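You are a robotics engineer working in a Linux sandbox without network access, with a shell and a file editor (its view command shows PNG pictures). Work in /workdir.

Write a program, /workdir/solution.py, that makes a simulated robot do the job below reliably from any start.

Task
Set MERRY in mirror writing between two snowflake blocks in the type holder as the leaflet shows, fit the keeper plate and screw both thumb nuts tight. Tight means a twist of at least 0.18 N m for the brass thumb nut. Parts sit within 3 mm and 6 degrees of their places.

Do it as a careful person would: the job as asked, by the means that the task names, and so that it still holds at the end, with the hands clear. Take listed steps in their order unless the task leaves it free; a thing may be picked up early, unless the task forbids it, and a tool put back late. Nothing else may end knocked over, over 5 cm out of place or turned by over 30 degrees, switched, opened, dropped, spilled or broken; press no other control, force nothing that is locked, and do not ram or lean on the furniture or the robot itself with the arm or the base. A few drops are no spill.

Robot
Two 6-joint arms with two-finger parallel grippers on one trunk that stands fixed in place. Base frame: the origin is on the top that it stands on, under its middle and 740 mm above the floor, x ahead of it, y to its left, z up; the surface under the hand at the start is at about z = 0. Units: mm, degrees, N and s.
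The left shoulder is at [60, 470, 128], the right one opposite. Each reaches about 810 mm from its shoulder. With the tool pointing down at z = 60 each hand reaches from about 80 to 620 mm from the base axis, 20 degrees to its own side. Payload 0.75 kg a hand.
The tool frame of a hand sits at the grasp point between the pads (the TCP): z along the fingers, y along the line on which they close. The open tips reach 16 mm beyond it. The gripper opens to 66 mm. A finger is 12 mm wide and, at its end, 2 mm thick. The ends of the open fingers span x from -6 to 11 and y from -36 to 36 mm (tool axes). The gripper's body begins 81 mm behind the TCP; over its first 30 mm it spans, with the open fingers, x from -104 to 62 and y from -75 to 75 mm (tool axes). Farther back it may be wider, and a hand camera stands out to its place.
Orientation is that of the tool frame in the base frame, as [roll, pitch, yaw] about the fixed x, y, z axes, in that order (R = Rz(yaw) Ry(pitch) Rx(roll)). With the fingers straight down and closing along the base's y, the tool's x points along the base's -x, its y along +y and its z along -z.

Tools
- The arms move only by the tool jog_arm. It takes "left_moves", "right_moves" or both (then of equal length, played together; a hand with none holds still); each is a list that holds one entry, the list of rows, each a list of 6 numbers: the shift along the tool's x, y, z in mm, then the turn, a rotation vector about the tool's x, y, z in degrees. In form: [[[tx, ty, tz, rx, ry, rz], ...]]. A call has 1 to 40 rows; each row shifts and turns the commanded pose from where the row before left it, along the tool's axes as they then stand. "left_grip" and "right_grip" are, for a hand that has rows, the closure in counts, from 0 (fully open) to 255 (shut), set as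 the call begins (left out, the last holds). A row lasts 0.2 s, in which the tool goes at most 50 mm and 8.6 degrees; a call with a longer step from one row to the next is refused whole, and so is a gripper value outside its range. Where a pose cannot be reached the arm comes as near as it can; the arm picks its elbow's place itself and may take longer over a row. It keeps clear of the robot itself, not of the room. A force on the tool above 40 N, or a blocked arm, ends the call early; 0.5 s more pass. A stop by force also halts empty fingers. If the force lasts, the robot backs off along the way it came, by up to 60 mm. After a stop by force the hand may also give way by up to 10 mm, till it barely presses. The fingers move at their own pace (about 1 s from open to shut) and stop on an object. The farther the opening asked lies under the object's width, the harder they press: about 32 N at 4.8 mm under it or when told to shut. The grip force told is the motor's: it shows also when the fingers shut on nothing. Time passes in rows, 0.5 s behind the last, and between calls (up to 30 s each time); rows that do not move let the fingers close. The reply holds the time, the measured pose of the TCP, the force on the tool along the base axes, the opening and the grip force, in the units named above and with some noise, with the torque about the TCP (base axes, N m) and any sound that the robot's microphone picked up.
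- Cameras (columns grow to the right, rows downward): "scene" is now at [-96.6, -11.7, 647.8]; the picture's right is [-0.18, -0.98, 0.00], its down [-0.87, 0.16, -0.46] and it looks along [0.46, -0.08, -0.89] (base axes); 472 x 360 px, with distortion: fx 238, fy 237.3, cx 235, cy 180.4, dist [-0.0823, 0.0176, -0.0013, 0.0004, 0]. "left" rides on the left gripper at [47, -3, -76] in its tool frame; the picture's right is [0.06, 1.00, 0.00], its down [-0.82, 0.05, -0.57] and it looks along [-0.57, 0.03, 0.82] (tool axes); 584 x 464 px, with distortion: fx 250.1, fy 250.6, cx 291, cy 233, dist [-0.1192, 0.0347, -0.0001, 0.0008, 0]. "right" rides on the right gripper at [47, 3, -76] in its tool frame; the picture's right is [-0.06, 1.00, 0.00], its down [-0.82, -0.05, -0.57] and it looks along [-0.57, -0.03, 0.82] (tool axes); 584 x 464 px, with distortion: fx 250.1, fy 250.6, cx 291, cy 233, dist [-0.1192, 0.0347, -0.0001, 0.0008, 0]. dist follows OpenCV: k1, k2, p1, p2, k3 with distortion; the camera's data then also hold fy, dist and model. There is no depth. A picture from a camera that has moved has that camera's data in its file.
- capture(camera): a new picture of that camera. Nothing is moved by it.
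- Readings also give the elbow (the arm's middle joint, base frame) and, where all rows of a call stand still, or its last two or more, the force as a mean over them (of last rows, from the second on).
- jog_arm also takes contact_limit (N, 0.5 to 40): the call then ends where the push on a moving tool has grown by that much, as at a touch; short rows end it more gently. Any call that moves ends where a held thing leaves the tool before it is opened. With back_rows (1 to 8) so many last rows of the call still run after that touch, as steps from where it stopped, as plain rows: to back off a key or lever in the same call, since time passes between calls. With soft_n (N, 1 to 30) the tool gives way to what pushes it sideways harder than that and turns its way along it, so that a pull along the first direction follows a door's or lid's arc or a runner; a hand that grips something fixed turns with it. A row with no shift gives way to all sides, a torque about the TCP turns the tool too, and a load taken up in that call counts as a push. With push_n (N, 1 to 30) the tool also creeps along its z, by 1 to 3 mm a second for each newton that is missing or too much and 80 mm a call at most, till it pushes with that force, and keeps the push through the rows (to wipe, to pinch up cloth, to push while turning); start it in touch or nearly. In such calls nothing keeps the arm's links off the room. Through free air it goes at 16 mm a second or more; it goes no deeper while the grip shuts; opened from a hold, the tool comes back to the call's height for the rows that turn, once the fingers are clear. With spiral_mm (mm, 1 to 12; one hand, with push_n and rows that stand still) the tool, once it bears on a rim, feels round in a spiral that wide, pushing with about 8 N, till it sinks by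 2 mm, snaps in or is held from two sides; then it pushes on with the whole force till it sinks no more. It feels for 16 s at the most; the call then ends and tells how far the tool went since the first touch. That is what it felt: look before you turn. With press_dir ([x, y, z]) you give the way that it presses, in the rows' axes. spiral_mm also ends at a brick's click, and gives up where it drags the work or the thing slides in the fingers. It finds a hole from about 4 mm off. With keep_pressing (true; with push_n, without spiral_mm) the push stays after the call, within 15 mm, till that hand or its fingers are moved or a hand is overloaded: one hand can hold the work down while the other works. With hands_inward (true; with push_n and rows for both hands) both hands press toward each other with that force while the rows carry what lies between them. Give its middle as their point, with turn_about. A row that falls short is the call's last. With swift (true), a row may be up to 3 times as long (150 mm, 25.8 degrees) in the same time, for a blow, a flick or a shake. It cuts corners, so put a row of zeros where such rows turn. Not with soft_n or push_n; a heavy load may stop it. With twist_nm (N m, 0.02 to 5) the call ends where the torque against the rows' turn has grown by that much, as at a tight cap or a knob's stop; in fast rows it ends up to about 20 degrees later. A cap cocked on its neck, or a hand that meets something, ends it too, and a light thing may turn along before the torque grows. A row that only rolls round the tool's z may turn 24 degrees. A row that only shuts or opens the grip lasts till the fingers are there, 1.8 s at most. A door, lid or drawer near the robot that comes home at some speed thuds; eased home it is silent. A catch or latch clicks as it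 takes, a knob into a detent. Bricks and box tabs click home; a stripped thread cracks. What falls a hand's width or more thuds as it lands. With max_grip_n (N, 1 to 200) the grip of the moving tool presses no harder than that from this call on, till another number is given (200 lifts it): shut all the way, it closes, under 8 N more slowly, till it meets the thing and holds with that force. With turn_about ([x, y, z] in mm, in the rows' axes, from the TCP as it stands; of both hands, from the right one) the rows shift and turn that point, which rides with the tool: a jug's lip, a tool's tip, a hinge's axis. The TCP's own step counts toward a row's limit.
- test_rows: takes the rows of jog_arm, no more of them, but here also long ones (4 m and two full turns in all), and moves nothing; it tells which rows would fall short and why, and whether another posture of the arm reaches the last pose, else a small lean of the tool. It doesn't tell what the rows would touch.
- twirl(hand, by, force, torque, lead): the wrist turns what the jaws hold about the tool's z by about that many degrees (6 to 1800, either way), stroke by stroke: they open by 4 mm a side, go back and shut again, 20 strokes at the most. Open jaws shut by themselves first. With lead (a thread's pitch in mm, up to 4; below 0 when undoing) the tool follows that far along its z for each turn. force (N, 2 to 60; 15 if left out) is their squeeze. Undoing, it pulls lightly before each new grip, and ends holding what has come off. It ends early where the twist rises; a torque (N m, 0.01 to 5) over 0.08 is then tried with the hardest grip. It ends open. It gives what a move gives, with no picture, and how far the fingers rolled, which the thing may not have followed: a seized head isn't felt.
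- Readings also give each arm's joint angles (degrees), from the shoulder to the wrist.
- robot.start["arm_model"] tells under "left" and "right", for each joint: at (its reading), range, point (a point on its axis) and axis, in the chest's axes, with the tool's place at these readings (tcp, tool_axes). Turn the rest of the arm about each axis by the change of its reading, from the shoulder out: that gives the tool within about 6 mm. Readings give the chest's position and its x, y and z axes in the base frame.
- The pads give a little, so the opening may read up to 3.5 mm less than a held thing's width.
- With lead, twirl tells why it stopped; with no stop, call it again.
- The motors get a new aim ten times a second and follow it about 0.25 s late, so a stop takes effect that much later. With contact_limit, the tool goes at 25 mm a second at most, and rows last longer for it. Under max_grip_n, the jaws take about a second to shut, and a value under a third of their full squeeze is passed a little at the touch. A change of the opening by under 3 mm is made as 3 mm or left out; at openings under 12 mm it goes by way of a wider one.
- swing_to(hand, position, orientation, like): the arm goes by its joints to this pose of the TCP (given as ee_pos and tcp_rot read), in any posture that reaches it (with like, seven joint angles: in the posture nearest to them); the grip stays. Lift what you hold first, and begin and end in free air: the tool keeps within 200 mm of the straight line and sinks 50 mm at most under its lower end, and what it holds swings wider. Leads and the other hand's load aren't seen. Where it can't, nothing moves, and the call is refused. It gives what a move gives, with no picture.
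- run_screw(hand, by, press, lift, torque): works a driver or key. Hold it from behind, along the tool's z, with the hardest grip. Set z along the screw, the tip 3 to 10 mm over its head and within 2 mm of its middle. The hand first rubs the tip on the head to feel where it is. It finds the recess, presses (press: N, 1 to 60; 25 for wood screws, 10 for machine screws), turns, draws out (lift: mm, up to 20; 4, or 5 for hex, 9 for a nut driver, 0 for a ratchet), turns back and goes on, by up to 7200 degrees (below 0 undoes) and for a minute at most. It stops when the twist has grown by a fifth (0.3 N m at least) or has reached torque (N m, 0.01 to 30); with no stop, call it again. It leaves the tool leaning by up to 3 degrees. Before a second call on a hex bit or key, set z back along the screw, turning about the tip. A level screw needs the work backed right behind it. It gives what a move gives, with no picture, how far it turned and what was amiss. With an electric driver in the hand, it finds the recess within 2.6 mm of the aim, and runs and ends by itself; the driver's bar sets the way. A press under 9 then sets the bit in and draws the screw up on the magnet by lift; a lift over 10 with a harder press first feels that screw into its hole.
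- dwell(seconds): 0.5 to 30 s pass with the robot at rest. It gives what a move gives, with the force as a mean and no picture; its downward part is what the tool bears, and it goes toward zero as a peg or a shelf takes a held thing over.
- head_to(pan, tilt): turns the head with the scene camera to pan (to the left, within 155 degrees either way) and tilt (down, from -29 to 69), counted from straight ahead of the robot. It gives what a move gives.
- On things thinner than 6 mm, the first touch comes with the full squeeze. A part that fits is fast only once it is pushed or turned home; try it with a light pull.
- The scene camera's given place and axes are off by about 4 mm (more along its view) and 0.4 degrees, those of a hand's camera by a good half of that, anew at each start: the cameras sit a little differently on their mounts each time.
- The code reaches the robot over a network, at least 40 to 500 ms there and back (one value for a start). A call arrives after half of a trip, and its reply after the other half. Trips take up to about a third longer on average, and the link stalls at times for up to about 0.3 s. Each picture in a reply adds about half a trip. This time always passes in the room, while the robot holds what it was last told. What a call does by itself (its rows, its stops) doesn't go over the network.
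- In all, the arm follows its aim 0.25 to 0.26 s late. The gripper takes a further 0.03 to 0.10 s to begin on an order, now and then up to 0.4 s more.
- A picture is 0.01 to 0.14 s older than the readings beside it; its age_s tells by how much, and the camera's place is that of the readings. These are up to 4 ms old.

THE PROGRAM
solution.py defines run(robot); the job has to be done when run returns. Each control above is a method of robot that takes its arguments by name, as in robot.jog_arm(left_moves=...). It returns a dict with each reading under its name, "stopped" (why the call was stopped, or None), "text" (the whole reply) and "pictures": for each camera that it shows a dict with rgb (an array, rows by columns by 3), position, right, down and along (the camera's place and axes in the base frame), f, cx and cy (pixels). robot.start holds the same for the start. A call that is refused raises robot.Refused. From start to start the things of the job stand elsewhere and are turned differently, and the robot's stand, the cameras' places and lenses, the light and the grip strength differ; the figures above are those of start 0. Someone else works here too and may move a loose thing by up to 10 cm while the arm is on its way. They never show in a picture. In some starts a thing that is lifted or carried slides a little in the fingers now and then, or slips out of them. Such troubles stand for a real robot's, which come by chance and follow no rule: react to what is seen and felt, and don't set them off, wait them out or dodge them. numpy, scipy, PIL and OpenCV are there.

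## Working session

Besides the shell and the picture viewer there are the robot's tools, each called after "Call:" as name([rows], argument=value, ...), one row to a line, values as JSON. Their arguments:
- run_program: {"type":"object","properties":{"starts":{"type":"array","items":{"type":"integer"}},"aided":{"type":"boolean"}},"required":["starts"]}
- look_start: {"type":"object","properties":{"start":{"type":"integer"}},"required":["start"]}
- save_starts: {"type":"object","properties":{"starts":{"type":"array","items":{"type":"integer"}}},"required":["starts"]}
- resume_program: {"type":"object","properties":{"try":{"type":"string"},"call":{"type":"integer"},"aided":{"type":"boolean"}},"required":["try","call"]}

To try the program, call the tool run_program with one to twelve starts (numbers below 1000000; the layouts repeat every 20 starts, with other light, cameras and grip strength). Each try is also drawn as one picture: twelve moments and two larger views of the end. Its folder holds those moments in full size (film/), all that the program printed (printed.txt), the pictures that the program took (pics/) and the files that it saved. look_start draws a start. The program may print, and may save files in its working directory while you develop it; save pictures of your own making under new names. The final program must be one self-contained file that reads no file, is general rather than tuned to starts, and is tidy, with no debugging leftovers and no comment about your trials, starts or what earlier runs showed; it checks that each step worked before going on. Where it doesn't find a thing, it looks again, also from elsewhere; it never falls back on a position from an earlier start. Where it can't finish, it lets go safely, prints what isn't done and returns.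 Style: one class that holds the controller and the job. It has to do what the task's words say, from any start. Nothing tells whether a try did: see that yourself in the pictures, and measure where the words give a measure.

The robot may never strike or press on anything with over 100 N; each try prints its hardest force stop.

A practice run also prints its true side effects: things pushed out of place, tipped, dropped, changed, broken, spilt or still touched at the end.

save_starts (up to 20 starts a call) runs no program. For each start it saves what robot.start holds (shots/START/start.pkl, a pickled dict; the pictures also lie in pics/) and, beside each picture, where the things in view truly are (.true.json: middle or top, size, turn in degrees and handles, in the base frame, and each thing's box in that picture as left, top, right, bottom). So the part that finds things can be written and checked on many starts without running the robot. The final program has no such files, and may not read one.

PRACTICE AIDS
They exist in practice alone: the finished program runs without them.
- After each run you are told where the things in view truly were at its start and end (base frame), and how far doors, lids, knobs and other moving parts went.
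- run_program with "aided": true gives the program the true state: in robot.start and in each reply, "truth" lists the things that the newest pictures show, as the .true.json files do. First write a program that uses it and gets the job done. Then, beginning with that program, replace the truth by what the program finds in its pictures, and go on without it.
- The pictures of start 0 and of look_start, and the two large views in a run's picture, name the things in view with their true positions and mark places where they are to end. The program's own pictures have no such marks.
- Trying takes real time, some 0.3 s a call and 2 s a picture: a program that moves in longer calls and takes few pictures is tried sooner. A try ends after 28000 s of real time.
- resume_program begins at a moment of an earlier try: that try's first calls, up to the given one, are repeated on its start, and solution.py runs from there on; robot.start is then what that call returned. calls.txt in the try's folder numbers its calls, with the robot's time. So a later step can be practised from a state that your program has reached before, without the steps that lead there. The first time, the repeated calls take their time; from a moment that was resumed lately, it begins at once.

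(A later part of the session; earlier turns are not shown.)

```bash
cd /workdir && ls && wc -l src/* && cat build.sh dev.py sm.sh && cat src/a_head.py src/c_init.py
```

```text
__pycache__
an1.py
an2.py
an3.py
an4.py
an5.py
build.sh
core.py
dev.py
f1.py
f2.py
f3.py
g1.py
geo.py
h1.py
kin.py
meas1.py
meas2.py
meas3.py
n1.py
off.py
pics
runs
s1.py
s2.py
s3.py
s4.py
s5.py
shots
sm.sh
solution.py
src
start0
t1.py
t2.py
tmp
tools.py
tr.py
tv.py
tv1.py
tv2.py
tv3.py
tv4.py
tv5.py
tv6.py
tv7.py
tv8.py
vw.py
x1.py
x2.py
  150 src/a_head.py
  414 src/b_vision.py
   38 src/c_init.py
  222 src/d_arm.py
  407 src/e_job.py
 1231 total
cd /workdir; cat src/a_head.py src/c_init.py src/d_arm.py src/b_vision.py src/e_job.py > core.py
cp core.py solution.py; if [ -n "$1" ]; then cat $1 >> solution.py; fi; python3 -m py_compile solution.py


import pickle as _pickle
np.set_printoptions(suppress=True, precision=1, linewidth=220)


class Dev(TypeSetter):
    def __init__(self, robot):
        self.out = open("out.txt", "w")
        self.views = []
        self.calls = 0
        self.last = robot.start
        dev = self

        class Proxy:
            start = robot.start
            Refused = robot.Refused

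            def __getattr__(self, name):
                def call(**kw):
                    r = getattr(robot, name)(**kw)
                    dev.calls += 1
                    dev.last = {**dev.last, **r}
                    if name == "capture":
                        dev.picture = r["pictures"][kw["camera"]]
                    if r.get("stopped") and "torque grew" not in r["stopped"]:
                        dev.say("!!", name, [l for l in r["text"].split("\n") if not l.startswith(("left", "right", "chest", "head", "time"))])
                    elif "sound" in r["text"] or "heard" in r["text"] or "short" in r["text"]:
                        dev.say("!!", name, [l for l in r["text"].split("\n") if not l.startswith(("left", "right", "chest", "head", "time"))])
                    return r
                return call
        super().__init__(Proxy())

    def say(self, *words):
        print(f"[{self.calls} v{len(self.views) - 1}]", *[f"{w:.2f}" if isinstance(w, float) else str(w).replace("np.float64", "") for w in words], file=self.out, flush=True)

    def look(self, arm):
        before, calls = self.tool(arm), self.calls
        view = super().look(arm)
        jump = offset(before, view.tool)
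        votes = getattr(view, "votes", None)
        if np.abs(jump).max() > 4 or self.calls > calls + 1 or votes is not None and (votes[0][0] != 12 or votes[1][0] - votes[1][1] < 60):
            self.say("LOOK", len(self.views), jump, votes, self.calls - calls, self.board[:3, 3], getattr(view, "quality", None))
        self.views.append(dict(call=self.calls, arm=arm.name, picture=self.picture, pose=view.pose, tool=view.tool, fixed=view.fixed,
                               gap=arm.gap, mount=arm.mount, bias=arm.bias, board=self.board, truth=self.last.get("truth")))
        if not view.fixed:
            self.say("NOFIX", getattr(view, "quality", None))
        return view


def run(robot):
    dev = Dev(robot)
    try:
        dev.run()
    except Exception:
        import traceback
        dev.say(traceback.format_exc())
    _pickle.dump(dev.views, open("views.pkl", "wb"))
#!/bin/sh
# short summary of runs: sm.sh 019
for d in /workdir/runs/$1_start*; do echo "== $d"; grep -h "TROUBLE\|!!\|END\|NOFIX\|Traceback\|Error" $d/out.txt | cut -c1-${2:-170} | head -${3:-14}; done
"""Set MERRY in mirror writing in the type holder, fit the keeper plate, tighten both thumb nuts.

Poses are 4 x 4 matrices in mm and degrees. Unless a name says otherwise they are given in the
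board frame: its origin lies on the table under the middle of the holder, x points away from the
robot and y runs along the holder. A part's own frame has its origin in the middle of its underside.
The hand cameras fix themselves on the grid that is printed on the board's mat.
"""
from types import SimpleNamespace

import cv2
import numpy as np
from scipy import ndimage
from scipy.optimize import least_squares
from scipy.spatial.transform import Rotation

# The board and the holder.
MAT_HALF, MAT_Z = np.array([145.0, 310.0]), 8.0
GRID_PITCH, GRID_ORIGIN = 20.0, np.array([4.78, -0.13])
HOLDER_HALF, RIM_Z, FLOOR_Z = np.array([32.0, 135.0]), 19.4, 14.0
STUD_Y, STUD_TOP, THREAD_PITCH = 112.0, 44.0, 1.0

# The parts.
BODY_HALF, FOOT_HALF = np.array([11.0, 10.8]), np.array([15.0, 10.8])
FOOT_TOP, FACE_TOP, GLYPH_TOP = 6.0, 21.3, 23.0
PLATE_HALF, WINDOW_HALF = np.array([24.0, 128.0]), np.array([12.0, 78.5])
PLATE_THICK, HOLE_RADIUS, REST_Z = 5.0, 3.75, 20.0
NUT_RADIUS, NUT_BORE, NUT_HEIGHT = 13.7, 3.2, 15.0

# The mirrored letters as strokes through points (right, up) on a block's face.
STROKES = {
    "M": [[(-6.9, -7), (-6.9, 7), (0, -2.8), (6.9, 7), (6.9, -7)]],
    "E": [[(-4.6, 7.3), (4.6, 7.3), (4.6, -7.3), (-4.6, -7.3)], [(4.6, 0), (-3, 0)]],
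    "R": [[(4.8, -7.2), (4.8, 7.2), (-2.2, 7.2), (-4.8, 5.2), (-4.8, 2.1), (-2.5, 0), (4.8, 0)],
          [(0, 0), (-5.2, -7.2)]],
    "Y": [[(-5.7, 7.1), (0, -0.4), (5.7, 7.1)], [(0, -0.4), (0, -7.1)]],
    "N": [[(-5.4, 7), (-5.4, -7), (5.4, 7), (5.4, -7)]],
    "L": [[(4.4, 7.3), (4.4, -7.3), (-4.7, -7.3)]],
}
SNOWFLAKE, PLATE, NUT = "snowflake", "keeper plate", "thumb nut"
LINE = [SNOWFLAKE, "M", "E", "R", "R", "Y", SNOWFLAKE]

# A finger in the tool frame: its tip's height and ends, and how it grows per mm behind the tip.
TIP_Z, TIP_X, WIDENS, THICKENS = 16.0, (-1.9, 8.6), 0.17, 0.53
FULL_GAP = 66.0


def frame(position=(0, 0, 0), turn=(0, 0, 0)):
    """The pose with this position and this rotation vector."""
    pose = np.eye(4)
    pose[:3, :3] = cv2.Rodrigues(np.radians(np.asarray(turn, float)))[0]
    pose[:3, 3] = position
    return pose


def upright(x, y, z, yaw=0.0):
    return frame((x, y, z), (0, 0, yaw))


def downward(position, yaw, tilt=0.0):
    """A tool pose with the fingers down, tilted so that the camera swings over the tips."""
    return frame(position, (0, 0, yaw)) @ frame(turn=(0, 180 + tilt, 0))


def nudged(pose, shift=(0, 0, 0), turn=(0, 0, 0)):
    """The pose shifted, and turned about its own origin, along the axes it is given in."""
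    moved = frame(pose[:3, 3] + shift, turn)
    moved[:3, :3] = moved[:3, :3] @ pose[:3, :3]
    return moved


def offset(pose, goal):
    """The shift and turn that nudge a pose onto a goal, as six numbers."""
    turn = Rotation.from_matrix(goal[:3, :3] @ pose[:3, :3].T).as_rotvec(degrees=True)
    return np.r_[goal[:3, 3] - pose[:3, 3], turn]


def placed(pose, points):
    return np.asarray(points, float) @ pose[:3, :3].T + pose[:3, 3]


def apart(one, other):
    """The level distance between two poses."""
    return np.linalg.norm(one[:2, 3] - other[:2, 3])


def yaw_of(pose):
    return np.degrees(np.arctan2(pose[1, 0] - pose[0, 1], pose[0, 0] + pose[1, 1]))


def lean_of(pose):
    return np.degrees(np.arccos(np.clip(pose[2, 2], -1, 1)))


def wrapped(value, period=360.0):
    return (value + period / 2) % period - period / 2


def outside(points, half):
    """How far points lie outside a centred rectangle; below zero inside."""
    return np.maximum(np.abs(points[..., 0]) - half[0], np.abs(points[..., 1]) - half[1])


def outline(polygons, z):
    """Points every few millimetres along closed polygons at height z, with their tangents."""
    points, tangents = [], []
    for corners in polygons:
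        for start, end in zip(corners, np.roll(corners, -1, axis=0)):
            length = np.linalg.norm(end - start)
            shares = np.linspace(0, 1, int(length / 3.5) + 3)[1:-1, None]
            points.append(start + shares * (end - start))
            tangents.append(np.tile((end - start) / length, (len(shares), 1)))
    points, tangents = np.vstack(points), np.vstack(tangents)
    return np.c_[points, np.full(len(points), z)], np.c_[tangents, np.zeros(len(points))]


def rectangle(half):
    return np.array([(1, 1), (-1, 1), (-1, -1), (1, -1)]) * half


def polygon(radius, sides):
    angles = np.arange(sides) * 2 * np.pi / sides
    return radius * np.c_[np.cos(angles), np.sin(angles)]


def plane(low, high, step):
    """A grid of (x, y) points, x along the rows."""
    axes = [np.arange(a, b + c / 2, c) for a, b, c in zip(low, high, np.broadcast_to(step, 2))]
    return np.stack(np.meshgrid(*axes, indexing="ij"), axis=-1)


def settle(pose, misfit, spread, scale, anchor=None, rounds=6):
    """Robust least squares on a pose, held to its anchor by the spread of each of its six freedoms."""
    anchor = pose if anchor is None else anchor
    spread = np.asarray(spread, float)
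    free = np.flatnonzero(spread)
    for _ in range(rounds):
        now = misfit(pose)
        slopes = np.array([(misfit(pose @ frame(step[:3], step[3:])) - now) / 0.05
                           for step in 0.05 * np.eye(6)[free]])
        weights = 1 / (scale ** 2 + now ** 2)
        pull = offset(np.eye(4), np.linalg.inv(pose) @ anchor)[free]
        hold = 1 / spread[free] ** 2
        step = np.zeros(6)
        step[free] = np.linalg.solve((slopes * weights) @ slopes.T + np.diag(hold),
                                     hold * pull - slopes @ (weights * now))
        pose = pose @ frame(step[:3], step[3:])
        if np.abs(step).max() < 0.01:
            break
    return pose


# Friction: how far a joint's command leads it while it slides, and the share of that lost to sagging.
SLACK = np.array([0.1, 0.2, 0.45, 0.12, 0.24, 0.15])
SLACK_PER_MM, SAG, STICK = np.array([0, 0.0019, 0, 0, 0, 0]), np.array([0, 0.75, 0, 0, 0, 0]), 0.92

# How far the board's first place, the joints' readings and the arm's bending may be off.
BOARD_DOUBT, JOINT_DOUBT, FLEX = (6, 6, 2, 0.6), 2.0, np.array([1, 1, 1, 0.3, 0.3, 0.3])

# What the hand keeps clear of: the leaflet that leans behind the board, and the robot's trunk.
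TRAVEL_Z, LEAFLET_X, LEAFLET_LEAN, TRUNK_RADIUS = 80.0, 168.0, 0.36, 70.0
HAND = np.array([(x, y, z) for x in np.linspace(-104, 62, 5) for y in np.linspace(-75, 75, 5) for z in (-111, -81)])

# Where the blocks go along the holder, and how a block leans while its foot enters.
SLOTS = (-66.3, -44.5, -22.8, -1.1, 20.6, 42.3, 65.2)
ENTRY_LEAN = 8.0

# How wide a part is between the fingers and how far they open for it; any other kind is a block.
WIDTHS, OPENINGS, BLOCK_WIDTH, BLOCK_OPENING = {PLATE: 48.0, NUT: 27.0}, {PLATE: 66.0, NUT: 42.0}, 22.0, 36.0

# Screwing: the tool's height, the last joint's angle where a stroke begins, the stroke, the last twist in N m.
SCREW_Z, STROKE_START, STROKE, TIGHT = 46.0, -160.0, 270.0, 0.32


class TypeSetter:
    """The controller of both arms and their cameras, and the job that they do."""

    def __init__(self, robot):
        self.robot = robot
        self.loose, self.count = [], 0
        self.board = np.eye(4)
        self.left, self.right = self.new_arm("left", slice(4, 10)), self.new_arm("right", slice(10, 16))
        self.arms = self.left, self.right
        self.errors, self.doubt = np.zeros(16), np.diag(np.r_[BOARD_DOUBT, np.full(12, JOINT_DOUBT)] ** 2)
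        self.fields = {kind: self.glyph_field(kind) for kind in [*STROKES, SNOWFLAKE]}
        bore, hole = polygon(NUT_BORE, 16)[::-1], polygon(HOLE_RADIUS, 16)[::-1]
        self.edges = {NUT: outline([polygon(NUT_RADIUS, 48), bore], NUT_HEIGHT),
                      PLATE: outline([rectangle(PLATE_HALF), rectangle(WINDOW_HALF)[::-1],
                                      hole + (0, STUD_Y), hole - (0, STUD_Y)], PLATE_THICK)}
```

```bash
cd /workdir && cat src/d_arm.py
```

```text
    # ------------------------------------------------------------------ the arms

    def new_arm(self, name, share):
        start = self.robot.start
        model = start["arm_model"][name]
        used = [i for i, (low, high) in enumerate(model["range"]) if high > low]
        chest, home = frame(start["chest position"]), frame(model["tcp"])
        chest[:3, :3] = np.transpose(start["chest axes"])
        home[:3, :3] = Rotation.from_matrix(np.transpose(model["tool_axes"])).as_matrix()
        axes = np.array(model["axis"])[used] @ chest[:3, :3].T
        arm = SimpleNamespace(name=name, share=share, used=used, home=chest @ home, rest=np.array(model["at"])[used],
                              axes=axes / np.linalg.norm(axes, axis=1, keepdims=True),
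                              points=placed(chest, np.array(model["point"])[used]),
                              limits=np.array(model["range"])[used].T, bias=np.zeros(6), fixed=False,
                              side=np.sign(model["point"][0][1]), parked=False, load=None,
                              spin=np.sign(axes[5] @ (chest @ home)[:3, 2]))
        self.read(arm, start)
        self.relax(arm)
        told = self.forward(arm, arm.joints)[0]
        arm.mount = arm.told_mount = np.linalg.inv(told) @ self.view_of(start["pictures"][name]).pose
        return arm

    @staticmethod
    def forward(arm, joints):
        """The tool's pose in the base frame, and how it moves per degree of each joint."""
        link, axes, points = np.eye(4), [], []
        for axis, point, turn in zip(arm.axes, arm.points, joints - arm.rest):
            axes.append(link[:3, :3] @ axis)
            points.append(placed(link, point))
            link = link @ frame(point, axis * turn) @ frame(-point)
        pose = link @ arm.home
        return pose, np.hstack([np.radians(np.cross(axes, pose[:3, 3] - points)), axes]).T

    def inverse(self, arm, pose, joints):
        """The joint angles, near the given ones, for a tool pose in the base frame, or None."""
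        for _ in range(40):
            now, slopes = self.forward(arm, joints)
            step = np.linalg.lstsq(slopes, offset(now, pose), rcond=None)[0]
            joints = joints + step * min(1, 15 / (np.abs(step).max() + 1e-9))
            if np.abs(step).max() < 1e-3:
                return joints if np.abs(offset(now, pose)).max() < 0.1 else None
        return None

    def read(self, arm, reply):
        pose = frame(reply[arm.name + "_ee_pos"])
        pose[:3, :3] = Rotation.from_euler("xyz", reply[arm.name + "_tcp_rot"], degrees=True).as_matrix()
        told = np.array(reply[arm.name + "_joint angles"])[arm.used]
        joints = self.inverse(arm, pose, told)
        arm.joints = told if joints is None else joints
        arm.gap = reply[arm.name + "_finger_gap"]

    def tool(self, arm):
        """Where the tool truly is: the joints as read, corrected by the camera's last fix."""
        return np.linalg.inv(self.board) @ self.forward(arm, arm.joints + arm.bias)[0]

    def joints_for(self, arm, pose):
        """The joint readings at which the tool has this pose, or None where that is out of reach."""
        goal = self.board @ pose
        shoulder = goal[:2, 3] - arm.points[0, :2]
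        home = arm.home[:2, 3] - arm.points[0, :2]
        swing = np.degrees(np.arctan2(*shoulder[::-1]) - np.arctan2(*home[::-1])) * arm.axes[0, 2]
        seed = np.array([arm.rest[0] + swing, 25, 75, 0, 80, 0])
        seed[5] = wrapped(yaw_of(goal @ np.linalg.inv(self.forward(arm, seed)[0])) * arm.axes[5, 2])
        joints = self.inverse(arm, goal, seed)
        if joints is None:
            return None
        joints = wrapped(joints - arm.bias)
        inside = (joints > arm.limits[0] + 4) & (joints < arm.limits[1] - 4)
        return joints if inside.all() and joints[2] > 15 and joints[4] > 12 else None

    def slack(self, arm, joints):
        """Half the play that friction leaves in each joint; the shoulder's grows with the reach."""
        reach = np.linalg.norm(self.forward(arm, joints)[0][:2, 3] - arm.points[0, :2])
        return SLACK + SLACK_PER_MM * reach

    def command_for(self, arm, joints, lead):
        return self.forward(arm, joints + lead - SAG * self.slack(arm, joints))[0]

    def jog(self, arm, commands, **options):
        """Send the command through these poses of the base frame, as rows of the tool's motion."""
        rows = []
        for goal in commands:
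            start, change = arm.command, offset(arm.command, goal)
            count = int(max(np.linalg.norm(change[:3]) / 45, np.linalg.norm(change[3:]) / 8)) + 1
            for share in np.arange(1, count + 1) / count:
                after = nudged(start, share * change[:3], share * change[3:])
                rows.append(offset(np.eye(4), np.linalg.inv(arm.command) @ after).round(6).tolist())
                arm.command = after
        rows.append([0.0] * 6)
        for first in range(0, len(rows), 40):
            reply = self.robot.jog_arm(**{arm.name + "_moves": [rows[first:first + 40]]}, **options)
            self.read(arm, reply)
            if reply["stopped"]:
                self.relax(arm)
                raise RuntimeError(reply["stopped"])

    def relax(self, arm):
        """Take the command to be where the arm is, as after a motion that the robot ended itself."""
        arm.lead = np.zeros(6)
        arm.command = self.command_for(arm, arm.joints, arm.lead)

    def move(self, arm, pose, pace=25.0):
        """Go straight to a pose, easing in and out; pace is the mean mm per row.

        The command leads each joint by its slack, so that all joints start and turn back together.
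        """
        goal = self.joints_for(arm, pose)
        if goal is None:
            raise RuntimeError(f"the {arm.name} arm cannot reach {np.round(pose[:3, 3])}")
        start, end = (self.forward(arm, joints)[0][:3, 3] for joints in (arm.joints, goal))
        count = int(max(np.linalg.norm(end - start) / pace, np.abs(goal - arm.joints).max() / 5)) + 1
        arm.command = self.command_for(arm, arm.joints, arm.lead)
        last, commands = arm.joints, []
        for share in (1 - np.cos(np.arange(1, count + 1) * np.pi / count)) / 2:
            joints = arm.joints + share * (goal - arm.joints)
            between = self.forward(arm, joints)[0]
            between[:3, 3] = start + share * (end - start)
            straight = self.inverse(arm, between, joints)
            joints = joints if straight is None else straight
            slack = self.slack(arm, joints)
            moving = np.abs(joints - last) > 0.15 * slack
            arm.lead = np.where(moving, np.sign(joints - last) * slack, arm.lead)
            last = np.where(moving, joints, last)
            commands.append(self.command_for(arm, last, arm.lead))
        self.jog(arm, commands)

    def nudge(self, arm, shift, turn=(0, 0, 0)):
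        """Shift the tool by some millimetres, allowing for the joints that will stick.

        The robot follows a turn of its command only in steps, so exact moves are made without one.
        """
        shift, turn = (self.board[:3, :3] @ way for way in (shift, turn))
        before, slack = arm.joints, self.slack(arm, arm.joints)
        slopes = self.forward(arm, before)[1]

        def leads(step):
            return arm.lead + np.linalg.solve(slopes, np.r_[step, turn])

        def misfit(step):
            moved = leads(step) - arm.lead - STICK * (np.clip(leads(step), -slack, slack) - arm.lead)
            return np.r_[(slopes[:3] @ moved - shift) * (1, 1, 0.4), 0.07 * (step - shift)]

        step = least_squares(misfit, shift).x
        lead = leads(step)
        self.jog(arm, [nudged(arm.command, step, turn)])
        moved = arm.joints - before
        slid = (np.abs(moved) > 0.1 + 0.2 * slack) & (moved * lead > 0)
        arm.lead = np.where(slid, np.sign(moved) * slack, np.clip(lead - moved, -slack, slack))

    def steer(self, arm, pose, tolerance=None):
        """Nudge the tool onto a near pose; with a tolerance for each freedom, until it is met."""
        for _ in range(1 if tolerance is None else 6):
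            error = offset(self.tool(arm), pose)
            if tolerance is None:
                self.nudge(arm, error[:3])
            elif (np.abs(error) < tolerance).all():
                break
            else:
                self.nudge(arm, error[:3], error[3:] * (np.abs(error) > tolerance)[3:])

    def travel(self, arm, pose):
        """Go to a pose over the top of all that stands on the board, with the other arm out of the way."""
        for other in self.arms:
            if other is not arm and arm.parked and not other.parked:
                self.park(other)
        arm.parked = False
        for point in (self.tool(arm), pose):
            if point[2, 3] < TRAVEL_Z - 5:
                self.move(arm, nudged(point, (0, 0, TRAVEL_Z - point[2, 3])))
        self.move(arm, pose)

    def park(self, arm):
        self.travel(arm, np.linalg.inv(self.board) @ downward((300, arm.side * 450, 200), 0))
        arm.parked = True

    def roll(self, arm, angle, step=15.0, **options):
        """Turn the last joint alone; gives whether it was stopped, and the twist that it then exerts."""
        count = int(abs(angle) / step) + 1
        rows = [[0.0] * 5 + [angle / count]] * count + [[0.0] * 6] * 4
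        reply = self.robot.jog_arm(**{arm.name + "_moves": [rows]}, **options)
        self.read(arm, reply)
        arm.command = arm.command @ frame(turn=(0, 0, angle))
        if reply["stopped"]:
            self.relax(arm)
        return bool(reply["stopped"]), reply[arm.name + "_wrist_torque"][2]

    def set_gap(self, arm, gap):
        self.jog(arm, [], **{arm.name + "_grip": round(255 * (1 - gap / FULL_GAP))})

    def learn(self, arm, tool):
        """Share out what a fix shows between the board's place and the offsets of the arm's joints."""
        read, slopes = self.forward(arm, arm.joints + self.errors[arm.share])
        seen = self.board @ tool
        effect = np.zeros((6, len(self.errors)))
        effect[:, arm.share], effect[:3, :3] = slopes, -np.eye(3)
        effect[:, 3] = -np.r_[np.radians(np.cross((0, 0, 1), seen[:3, 3] - self.board[:3, 3])), 0, 0, 1]
        gain = self.doubt @ effect.T @ np.linalg.inv(effect @ self.doubt @ effect.T + np.diag(FLEX ** 2))
        step = gain @ offset(read, seen)
        self.errors += step
        self.doubt -= gain @ effect @ self.doubt
        self.board = nudged(self.board, step[:3], (0, 0, step[3]))
        joints = self.inverse(arm, self.board @ tool, arm.joints)
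        arm.bias, arm.fixed = self.errors[arm.share].copy() if joints is None else joints - arm.joints, True

    def look(self, arm):
        """Take a picture with the hand's camera and correct the arm's pose by it.

        Where the mat's grid is too faint, more pictures are averaged.
        """
        shots = []
        for count in (1, 3):
            shots += [self.robot.capture(camera=arm.name)["pictures"][arm.name] for _ in range(count)]
            view = self.view_of({**shots[-1], "rgb": np.mean([shot["rgb"] for shot in shots], axis=0)})
            guess = view.pose = self.tool(arm) @ arm.mount
            self.hide_fingers(view, arm)
            view.fixed = self.fix_on_grid(view, wide=not arm.fixed)
            if view.fixed:
                self.learn(arm, view.pose @ np.linalg.inv(arm.mount))
                break
            view.pose = guess
        view.tool = self.tool(arm)
        return view
```

```bash
cd /workdir && cat src/b_vision.py
```

```text
    # ------------------------------------------------------------------ pictures

    def view_of(self, picture):
        """A picture with its lens, and its camera's pose in the base frame as the robot gives it."""
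        pose = frame(picture["position"])
        axes = np.c_[picture["right"], picture["down"], picture["along"]]
        pose[:3, :3] = Rotation.from_matrix(axes).as_matrix()
        rgb = picture["rgb"].astype(np.float32)
        lens = np.array([[picture["f"], 0, picture["cx"]],
                         [0, picture["fy"], picture["cy"]], [0, 0, 1]])
        view = SimpleNamespace(rgb=rgb, lens=lens, bend=np.array(picture["dist"], float), pose=pose,
                               hidden=np.zeros(rgb.shape[:2], np.uint8))
        soft = cv2.GaussianBlur(rgb, (0, 0), 0.7)
        view.red = cv2.GaussianBlur((rgb[..., 0] / 255) ** 2.2, (0, 0), 0.8)
        view.warmth = (soft[..., 0] - soft[..., 2]) / (soft[..., 0] + soft[..., 2] + 20)
        view.colours = np.dstack([soft / 255, view.warmth])
        logs = np.log(cv2.GaussianBlur(rgb, (0, 0), 1.2) + 4)
        view.tint, view.light = logs @ np.float32([1, -1.6, 0.6]), logs.mean(axis=2)
        return view

    @staticmethod
    def pixels(view, points):
        """Where points show in the picture; those beside or behind the camera land far outside."""
        local = (points - view.pose[:3, 3]) @ view.pose[:3, :3]
        depth = np.maximum(local[..., 2], 1e-3)
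        x, y = np.clip(local[..., 0] / depth, -9, 9), np.clip(local[..., 1] / depth, -9, 9)
        k1, k2, p1, p2, k3 = view.bend
        r = x * x + y * y
        gain = 1 + r * (k1 + r * (k2 + r * k3))
        bent = np.stack([x * gain + 2 * p1 * x * y + p2 * (r + 2 * x * x),
                         y * gain + 2 * p2 * x * y + p1 * (r + 2 * y * y)], axis=-1)
        return bent * np.diag(view.lens)[:2] + view.lens[:2, 2]

    @staticmethod
    def rays(view, pixels):
        """The directions, in the camera's frame, in which these pixels look."""
        flat = cv2.undistortPointsIter(np.asarray(pixels, float).reshape(-1, 1, 2), view.lens,
                                       view.bend, None, None, (3, 20, 1e-6)).reshape(-1, 2)
        return np.c_[flat, np.ones(len(flat))]

    @staticmethod
    def landing(camera, rays, z):
        """The (x, y) at which a camera's rays meet the level z."""
        ways = rays @ camera[:3, :3].T
        return camera[:2, 3] + ways[:, :2] * ((z - camera[2, 3]) / np.minimum(ways[:, 2:], -1e-3))

    @staticmethod
    def shows(view, pixels):
        """Which pixels lie in the picture and not behind a finger."""
        rows, columns = view.hidden.shape
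        u, v = np.moveaxis(np.clip(pixels, 0, (columns - 1, rows - 1)).astype(int), -1, 0)
        return (u > 2) & (u < columns - 3) & (v > 2) & (v < rows - 3) & (view.hidden[v, u] == 0)

    def from_above(self, view, channel, grid, z):
        """A channel of the picture on a level grid of points, and where it can be trusted."""
        pixels = self.pixels(view, np.dstack([grid, np.full(grid.shape[:2], z)])).astype(np.float32)
        steep = np.linalg.norm(grid - view.pose[:2, 3], axis=-1) < 1.5 * (view.pose[2, 3] - z)
        return cv2.remap(channel, pixels, None, cv2.INTER_LINEAR), self.shows(view, pixels) & steep

    def hide_fingers(self, view, arm):
        tool = view.pose @ np.linalg.inv(arm.mount)
        for side in (-1, 1):
            rings = [[(x + way * (WIDENS * back + 0.5), side * (arm.gap / 2 + y), TIP_Z + 0.5 - back)
                      for x, way in zip(TIP_X, (-1, 1)) for y in (0, 2 + THICKENS * back)]
                     for back in range(0, 71, 10)]
            pixels = self.pixels(view, placed(tool, rings)).round().astype(np.int32)
            for lower, upper in zip(pixels, pixels[1:]):
                cv2.fillConvexPoly(view.hidden, cv2.convexHull(np.vstack([lower, upper])), 1)

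    def fit_edges(self, view, pose, edges, spread, reaches, shiny=False):
        """Pull a pose onto edges that are brighter to the left of their tangents, seen from the camera.

        On a shiny thing any change of colour will do. Gives the pose and the share of the edge
        points in view that lie on such an edge.
        """
        anchor = pose
        for reach in reaches:
            seen = self.shows(view, self.pixels(view, placed(pose, edges[0])))
            if seen.sum() < 12:
                return pose, 0.0
            points, tangents = edges[0][seen], edges[1][seen]
            starts = self.pixels(view, placed(pose, points))
            along = self.pixels(view, placed(pose, points + 0.1 * tangents)) - starts
            normals = along[:, ::-1] * (1, -1) / np.linalg.norm(along, axis=1, keepdims=True)
            steps = np.arange(-reach - 1, reach + 1.1, 0.5)
            samples = (starts[:, None] + steps[:, None] * normals[:, None]).astype(np.float32)
            profile = cv2.remap(view.colours if shiny else view.red, samples, None, cv2.INTER_CUBIC,
                                borderMode=cv2.BORDER_REPLICATE)
            if shiny:
                rise, least = np.linalg.norm(profile[:, 2:] - profile[:, :-2], axis=-1), 0.03
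            elif reach > 4:
                profile = np.log(np.abs(profile) + 0.003)
                rise, least = profile[:, 2:] - profile[:, :-2], 0.08
            else:
                rise, least = profile[:, 2:] - profile[:, :-2], 0.08 * (profile.mean(axis=1) + 0.01)
            best = 1 + (rise * (1 - 0.4 * (steps[1:-1] / reach) ** 2))[:, 1:-1].argmax(axis=1)
            before, peak, after = (rise[np.arange(len(best)), best + i] for i in (-1, 0, 1))
            between = (before - after) / np.minimum(2 * (before - 2 * peak + after), -1e-6)
            found = starts + normals * (steps[best + 1] + 0.5 * np.clip(between, -1, 1))[:, None]
            sharp = peak > least
            if sharp.sum() < 12:
                return pose, 0.0

            def misfit(trial):
                return ((self.pixels(view, placed(trial, points)) - found) * normals).sum(axis=1)[sharp]

            pose = settle(pose, misfit, spread, reach / 8, anchor)
        return pose, np.sum(1 / (1 + misfit(pose) ** 2)) / len(points)

    def calibrate(self, arm, view):
        """Find from the open fingers' outlines how the camera really sits on its hand."""
        points, tangents = [], []
        for side in (-1, 1):
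            y = side * FULL_GAP / 2
            corners = np.array([(TIP_X[0] - 30 * WIDENS, y, TIP_Z - 30), (TIP_X[0], y, TIP_Z),
                                (TIP_X[1], y, TIP_Z),
                                (TIP_X[1] + 30 * WIDENS, y + side * 30 * THICKENS, TIP_Z - 30)])
            for start, end, count in zip(corners, corners[1:], (14, 7, 14)):
                points.append(np.linspace(start, end, count + 2)[1:-1])
                tangents.append(np.tile(side * (end - start) / np.linalg.norm(end - start), (count, 1)))
        view.pose = arm.told_mount
        tool, share = self.fit_edges(view, np.eye(4), (np.vstack(points), np.vstack(tangents)),
                                     (5, 5, 5, 0, 0, 0), (14, 6, 3, 2))
        if share > 0.8:
            arm.mount = np.linalg.inv(tool) @ arm.told_mount
        return share > 0.8

    # ------------------------------------------------------------------ the board

    @staticmethod
    def mat_mask(view, expected, share):
        """The pixels with the mat's green; at least that share of the expected ones is mat."""
        lit = view.light > np.percentile(view.light[expected], 60) - 1.1
        tints = view.tint[expected & lit]
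        level = np.median(tints[tints < np.percentile(tints, 50 * share) + 0.07])
        mask = lit & (view.tint < level + 0.06) & (view.hidden == 0)
        warmth = cv2.GaussianBlur(view.warmth, (0, 0), 1.5)
        mask = (mask & (np.abs(warmth - np.median(warmth[mask & expected])) < 0.12)).astype(np.uint8)
        mask = cv2.morphologyEx(mask, cv2.MORPH_CLOSE, np.ones((3, 3), np.uint8))
        return cv2.morphologyEx(mask, cv2.MORPH_OPEN, np.ones((5, 5), np.uint8))

    def find_board(self, view):
        """The board's pose in the base frame from the scene camera, or None."""
        grid = plane((0, -700), (800, 700), 2.0)
        mask = self.mat_mask(view, np.ones(view.tint.shape, bool), 0.06)
        mask = cv2.morphologyEx(self.from_above(view, mask, grid, MAT_Z)[0], cv2.MORPH_CLOSE,
                                np.ones((9, 9), np.uint8))
        count, labels, stats, _ = cv2.connectedComponentsWithStats(mask)
        if count < 2:
            return None
        points = grid[labels == 1 + stats[1:, cv2.CC_STAT_AREA].argmax()]
        best = None
        for yaw in np.arange(-45, 45, 0.25):
            turned = points[::5] @ upright(0, 0, 0, yaw)[:2, :2]
            low, high = np.percentile(turned, (0.5, 99.5), axis=0)
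            if best is None or np.prod(high - low) < np.prod(best[0]):
                best = high - low, upright(0, 0, 0, yaw) @ upright(*(low + high) / 2, 0)
        return best[1] if np.abs(best[0] - 2 * MAT_HALF).max() < 40 else None

    def grid_lines(self, view, ridges, reach, margin):
        """Measure each cell side of the mat's grid: a ray to it, the axis across it, its precision in mm."""
        lines = []
        steps = np.arange(-reach, reach + 0.1, 0.25)
        for axis, (across, along) in enumerate((np.eye(3)[:2], np.eye(3)[1::-1])):
            cells = GRID_ORIGIN + plane((-180, -340), (180, 340), GRID_PITCH).reshape(-1, 2)
            middles = np.c_[cells, np.full(len(cells), MAT_Z)] + along * GRID_PITCH / 2
            pixels = self.pixels(view, middles)
            wide, long = (self.pixels(view, middles + way) - pixels for way in (across, along))
            length = np.linalg.norm(long, axis=1) + 1e-9
            width = np.abs(wide[:, 0] * long[:, 1] - wide[:, 1] * long[:, 0]) / length
            seen = self.shows(view, pixels) & (width > 0.45) & (outside(middles, MAT_HALF) < margin)
            if seen.sum() < 10:
                return None
            middles, width, length = middles[seen], width[seen], length[seen]
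            runs = np.arange(-8.5, 8.6, 0.5)
            samples = self.pixels(view, middles[:, None, None] + steps[:, None, None] * across
                                  + runs[:, None] * along).astype(np.float32)
            values = cv2.remap(ridges, samples.reshape(len(middles), -1, 2), None, cv2.INTER_LINEAR)
            values, usable = np.moveaxis(values.reshape(*samples.shape[:3], 2), -1, 0)
            profile = values.sum(axis=2) / np.sqrt(np.maximum(usable.sum(axis=2), 1))
            index, best = np.arange(len(middles)), 1 + profile[:, 1:-1].argmax(axis=1)
            before, peak, after = (profile[index, best + i] for i in (-1, 0, 1))
            between = np.clip((before - after) / np.minimum(2 * (before - 2 * peak + after), -1e-6), -1, 1)
            cover = usable[index, best]
            points = (middles + (steps[best] + 0.25 * between)[:, None] * across
                      + (cover @ runs / np.maximum(cover.sum(axis=1), 1))[:, None] * along)
            signal = peak * np.sqrt(length / 6)
            good = (signal > 2.5) & (cover.mean(axis=1) > 0.35) & (peak >= np.maximum(before, after))
            lines.append(np.c_[(points - view.pose[:3, 3]) @ view.pose[:3, :3], np.full(len(good), axis),
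                               np.maximum(signal, 1), width][good])
        lines = np.vstack(lines)
        if len(lines) < 25:
            return None
        signal = np.minimum(lines[:, 4], 1.3 * np.median(lines[:, 4]))
        return lines[:, :3], lines[:, 3].astype(int), np.hypot(0.12, 1.0 / signal) / lines[:, 5]

    def fix_on_grid(self, view, wide):
        """Correct the view's pose by the mat's grid; wide, where it may be far off. True if it holds."""
        samples = plane((4, 4), np.array(view.tint.shape[::-1]) - 4, 6).reshape(-1, 2).astype(int)
        samples = samples[self.shows(view, samples)]
        sample_rays, (u, v) = self.rays(view, samples), samples.T

        def on_mat(camera):
            low, high = (self.landing(camera, sample_rays, z) for z in (MAT_Z, RIM_Z))
            return ((outside(low, MAT_HALF) < 0) & (outside(low, HOLDER_HALF) > 0)
                    & (outside(high, HOLDER_HALF) > 0))

        def across(camera):
            return (self.landing(camera, rays, MAT_Z) - GRID_ORIGIN)[np.arange(len(axis)), axis]

        def misfit(camera):
            return wrapped(across(camera), GRID_PITCH) / precision

        def in_phase(camera):
            waves = np.exp(2j * np.pi * across(camera) / GRID_PITCH) / precision ** 2
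            sums = np.array([waves[axis == i].sum() for i in (0, 1)])
            return np.abs(sums).sum(), nudged(camera, (*-np.angle(sums) * GRID_PITCH / 2 / np.pi, 0))

        def refined(camera, scales):
            for scale in scales:
                camera = settle(camera, misfit, (5, 5, 5, 2, 2, 2), scale)
            return np.abs(misfit(camera)) < 2.5, camera

        guess, expected = view.pose, np.zeros(view.tint.shape, bool)
        expected[v, u] = on_mat(view.pose)
        if expected.sum() < 200:
            return False
        view.mat = self.mat_mask(view, expected, 0.4)
        even = ndimage.gaussian_gradient_magnitude(view.light, 2.0) < 0.025
        inner = cv2.erode(view.mat * even, np.ones((7, 7), np.uint8))
        if inner.sum() < 3000:
            return False
        ridges = -ndimage.gaussian_laplace(np.sqrt(view.rgb.mean(axis=2) + 30), 1.2)
        ridges = np.dstack([np.clip(ridges / (1.48 * np.median(np.abs(ridges[inner > 0]))), -12, 12) * inner, inner])
        turns, lifts = (np.arange(-6, 6.1, 2), (-12, -4, 4, 12)) if wide else ((0,), (0,))
        for reach in (GRID_PITCH / 2, 2.5):
            lines = self.grid_lines(view, ridges.astype(np.float32), reach, 30 if wide else -12)
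            if lines is None:
                return False
            rays, axis, precision = lines
            if reach > 2.5:
                guesses = sorted((in_phase(nudged(view.pose, (0, 0, lift), (a, b, c))) for lift in lifts
                                  for a in turns for b in turns for c in turns), key=lambda fit: -fit[0])
                close, view.pose = max((refined(camera, (12, 4)) for _, camera in guesses[:6]),
                                       key=lambda fit: fit[0].sum())
            else:
                close, view.pose = refined(view.pose, (5, 2))
        view.quality = min(close[axis == i].sum() for i in (0, 1)), close.mean(), np.median(np.abs(misfit(view.pose)))
        if min(close[axis == i].sum() for i in (0, 1)) < 10 or close.mean() < 0.65:
            return False
        bright = view.light[v, u] > np.median(view.light[view.mat > 0]) - 0.5
        votes = np.where(view.mat[v, u] > 0, 1, -1 * bright)
        cells = [nudged(view.pose, (*cell, 0)) for cell in plane((-40, -40), (40, 40), GRID_PITCH).reshape(-1, 2)]
        scores = [votes[on_mat(camera)].sum() - (1 if wide else 15) * np.linalg.norm(camera[:2, 3] - guess[:2, 3])
                  for camera in cells]
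        view.votes = np.argsort(scores)[::-1][:2], np.sort(scores)[::-1][:2]
        view.pose = cells[np.argmax(scores)]
        return True

    # ------------------------------------------------------------------ the parts

    @staticmethod
    def glyph_field(kind):
        """Distances to a glyph's outline, below zero inside, every 0.1 mm over 40 x 40 mm."""
        if kind == SNOWFLAKE:
            arm = [([(0, 0), (0, 7.2)], 1.15), ([(-1.7, 6.1), (0, 4.5), (1.7, 6.1)], 0.8)]
            strokes = [(np.array(points) @ upright(0, 0, 0, yaw)[:2, :2], radius)
                       for points, radius in arm for yaw in range(0, 360, 60)]
        else:
            strokes = [(np.array(points, float), 1.55) for points in STROKES[kind]]
        face = plane((-20, -20), (20, 20), 0.1)[..., ::-1] * (-1, 1)
        field = np.full(face.shape[:2], np.inf)
        for points, radius in strokes:
            for start, way in zip(points, np.diff(points, axis=0)):
                share = np.clip((face - start) @ way / (way @ way), 0, 1)[..., None]
                field = np.minimum(field, np.linalg.norm(face - start - share * way, axis=-1) - radius)
        return field.astype(np.float32)

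    def to_glyph(self, kind, points):
        cells = ((points[..., ::-1] + 20) * 10).astype(np.float32)
        return cv2.remap(self.fields[kind], cells, None, cv2.INTER_LINEAR, borderMode=cv2.BORDER_REPLICATE)

    def fit_part(self, view, kind, pose, spread, face_only=False):
        """Fit a drawing of a part to the picture; gives its pose and how well it explains it.

        Of a block among other things, only the face is compared.
        """
        def distances(trial, rays):
            camera = np.linalg.inv(trial) @ view.pose
            foot, top = self.landing(camera, rays, 0.0), self.landing(camera, rays, 1.0)

            def at(*levels):
                return foot + np.array(levels)[:, None, None] * (top - foot)

            glyph = self.to_glyph(kind, at(FACE_TOP, (FACE_TOP + GLYPH_TOP) / 2, GLYPH_TOP)).min(axis=0)
            if face_only:
                return glyph, outside(at(FACE_TOP)[0], BODY_HALF)
            return glyph, np.minimum(outside(at(*np.linspace(FOOT_TOP, FACE_TOP, 7)), BODY_HALF).min(axis=0),
                                     outside(at(0, FOOT_TOP / 2, FOOT_TOP), FOOT_HALF).min(axis=0))

        if kind in self.edges:
            return self.fit_edges(view, pose, self.edges[kind], spread, (8, 4, 2), shiny=kind == NUT)
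        anchor, score = pose, 0.0
        size = np.linalg.norm(placed(pose, (0, 0, FACE_TOP)) - view.pose[:3, 3]) / view.lens[0, 0]
        box = [(*corner, z) for corner in rectangle(FOOT_HALF + 4) for z in (0, GLYPH_TOP)]
        for blur in (2.2 * size + 0.3, 1.7 * size):
            corners = np.clip(self.pixels(view, placed(pose, box)), 0, view.tint.shape[::-1])
            pixels = plane(corners.min(axis=0), corners.max(axis=0), 1).reshape(-1, 2).astype(int)
            pixels = pixels[self.shows(view, pixels)]
            if not 100 < len(pixels) < 40000:
                return pose, 0.0
            rays = self.rays(view, pixels)
            near = distances(pose, rays)[1] < (-0.5 if face_only else 2.5)
            if near.sum() * size ** 2 < 150:
                return pose, 0.0
            rays, seen = rays[near], view.warmth[pixels[near, 1], pixels[near, 0]]

            def drawing(trial):
                glyph, wood = (0.5 - 0.5 * np.tanh(d / blur) for d in distances(trial, rays))
                layers = [glyph, 1 - glyph] if face_only else [glyph, wood * (1 - glyph), (1 - wood) * (1 - glyph)]
                return np.column_stack(layers)

            for _ in range(2):
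                shades = np.linalg.lstsq(drawing(pose), seen, rcond=None)[0]
                contrast = shades[1] - shades[0]
                if contrast < 0.1:
                    return pose, 0.0
                pose = settle(pose, lambda trial: drawing(trial) @ shades - seen, spread, 0.2 * contrast, anchor, 3)
            score = 1 - np.mean((drawing(pose) @ shades - seen) ** 2) / seen.var()
        return pose, score

    def find_blocks(self, view, middle, reach, z=MAT_Z):
        """The upright blocks that stand at height z, on the mat or in the holder, within reach of a point."""
        grid = plane(np.subtract(middle, reach + 11), np.add(middle, reach + 11), 1.0)
        warmth, trusted = self.from_above(view, view.warmth, grid, z + GLYPH_TOP - 1)
        disc = np.linalg.norm(plane((-10, -10), (10, 10), 1.0), axis=-1) <= 10.5
        spots = np.argwhere(disc) - 10
        mean, square = (cv2.filter2D(a, -1, disc / disc.sum()) for a in (warmth, warmth ** 2))
        cells = np.argwhere(ndimage.binary_erosion(trusted, disc) & (square - mean ** 2 > 0.07 ** 2))
        if not len(cells):
            return []
        labels = [(kind, yaw) for kind in self.fields for yaw in range(-180, 180, 6)]
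        drawings = np.array([np.tanh(self.to_glyph(kind, (spots @ upright(0, 0, 0, yaw)[:2, :2])[None])[0])
                             for kind, yaw in labels])
        patches = warmth[cells[:, :1] + spots[:, 0], cells[:, 1:] + spots[:, 1]]
        for rows in (drawings, patches):
            rows -= rows.mean(axis=1, keepdims=True)
            rows /= np.linalg.norm(rows, axis=1, keepdims=True)
        matches = patches @ drawings.T
        best, blocks = matches.max(axis=1), []
        while best.max() > 0.62:
            top = best.argmax()
            close = np.flatnonzero(np.abs(cells - cells[top]).max(axis=1) <= 3)
            scores = matches[close].max(axis=0)
            fits, tried = [], []
            for index in np.argsort(-scores):
                kind, yaw = labels[index]
                if scores[index] < best[top] - 0.15 or len(tried) == 4:
                    break
                period = 180 if kind in (SNOWFLAKE, "N") else 360
                if any(kind == other and abs(wrapped(yaw - turn, period)) < 25 for other, turn in tried):
                    continue
                tried.append((kind, yaw))
                x, y = grid[tuple(cells[close[matches[close, index].argmax()]])]
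                pose, score = self.fit_part(view, kind, upright(x, y, z, yaw), (2, 2, 0, 0, 0, 6), z > MAT_Z)
                fits.append(SimpleNamespace(kind=kind, pose=pose, score=score))
            block = max(fits, key=lambda fit: fit.score)
            if block.score > 0.72:
                blocks.append(block)
            best[np.linalg.norm(cells - cells[top], axis=1) < (17 if block.score > 0.72 else 8)] = 0
        return blocks

    def find_nuts(self, view, middle, reach, z=MAT_Z):
        """The nuts that stand at height z within reach of a point."""
        grid = plane(np.subtract(middle, reach + 16), np.add(middle, reach + 16), 1.0)
        colours, trusted = self.from_above(view, view.colours, grid, z + NUT_HEIGHT)
        slopes = np.stack(np.gradient(cv2.GaussianBlur(colours, (0, 0), 0.6), axis=(0, 1)), axis=-1)
        match = np.zeros(trusted.shape)
        for x, y in polygon(1, 24):
            across, along = (np.linalg.norm(slopes @ np.float32(way), axis=-1) for way in ((x, y), (y, -x)))
            edge = np.clip((across - 1.5 * along) / 0.03, 0, 1) * trusted
            match += ndimage.shift(edge, (-NUT_RADIUS * x, -NUT_RADIUS * y), order=1) / 24
        nuts = []
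        while match.max() > 0.45:
            spot = grid[np.unravel_index(match.argmax(), match.shape)]
            pose, score = self.fit_edges(view, upright(*spot, z), self.edges[NUT], (2, 2, 0, 0, 0, 0), (3, 2), True)
            match[np.linalg.norm(grid - spot, axis=-1) < (22 if score > 0.6 else 3)] = 0
            if score > 0.6:
                nuts.append(SimpleNamespace(kind=NUT, pose=pose, score=score))
        return nuts

    def find_plates(self, view, middle, reach):
        """The plate, if it lies on its rests or on the mat within reach of a point."""
        grid = plane(np.subtract(middle, reach + 135), np.add(middle, reach + 135), 3.0)
        stencil = plane((-135, -135), (135, 135), 3.0)
        fits = []
        for z in (REST_Z, MAT_Z):
            red, trusted = self.from_above(view, view.red, grid, z + PLATE_THICK)
            cool = self.from_above(view, view.warmth, grid, z + PLATE_THICK)[0] < 0.13
            bright = red > 1.9 * np.median(view.red[view.mat > 0])
            votes = (np.where(bright & cool, 1, -1) * trusted).astype(np.float32)
            best = (0, None)
            for yaw in range(-90, 90, 2):
                local = stencil @ upright(0, 0, 0, yaw)[:2, :2]
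                rim = outside(local, PLATE_HALF)
                drawing = np.where((rim < 0) & (outside(local, WINDOW_HALF) > 0), 1, -1) * (rim < 6)
                match = cv2.filter2D(votes, -1, drawing / np.abs(drawing).sum(), borderType=cv2.BORDER_CONSTANT)
                if match.max() > best[0]:
                    best = match.max(), upright(*grid[np.unravel_index(match.argmax(), match.shape)], z, yaw)
            if best[0] > 0.4:
                fits.append(self.fit_part(view, PLATE, best[1], (4, 4, 4, 1, 1, 2)))
        pose, score = max(fits, key=lambda fit: fit[1], default=(None, 0))
        return [SimpleNamespace(kind=PLATE, pose=pose, score=score)] if score > 0.7 else []
```

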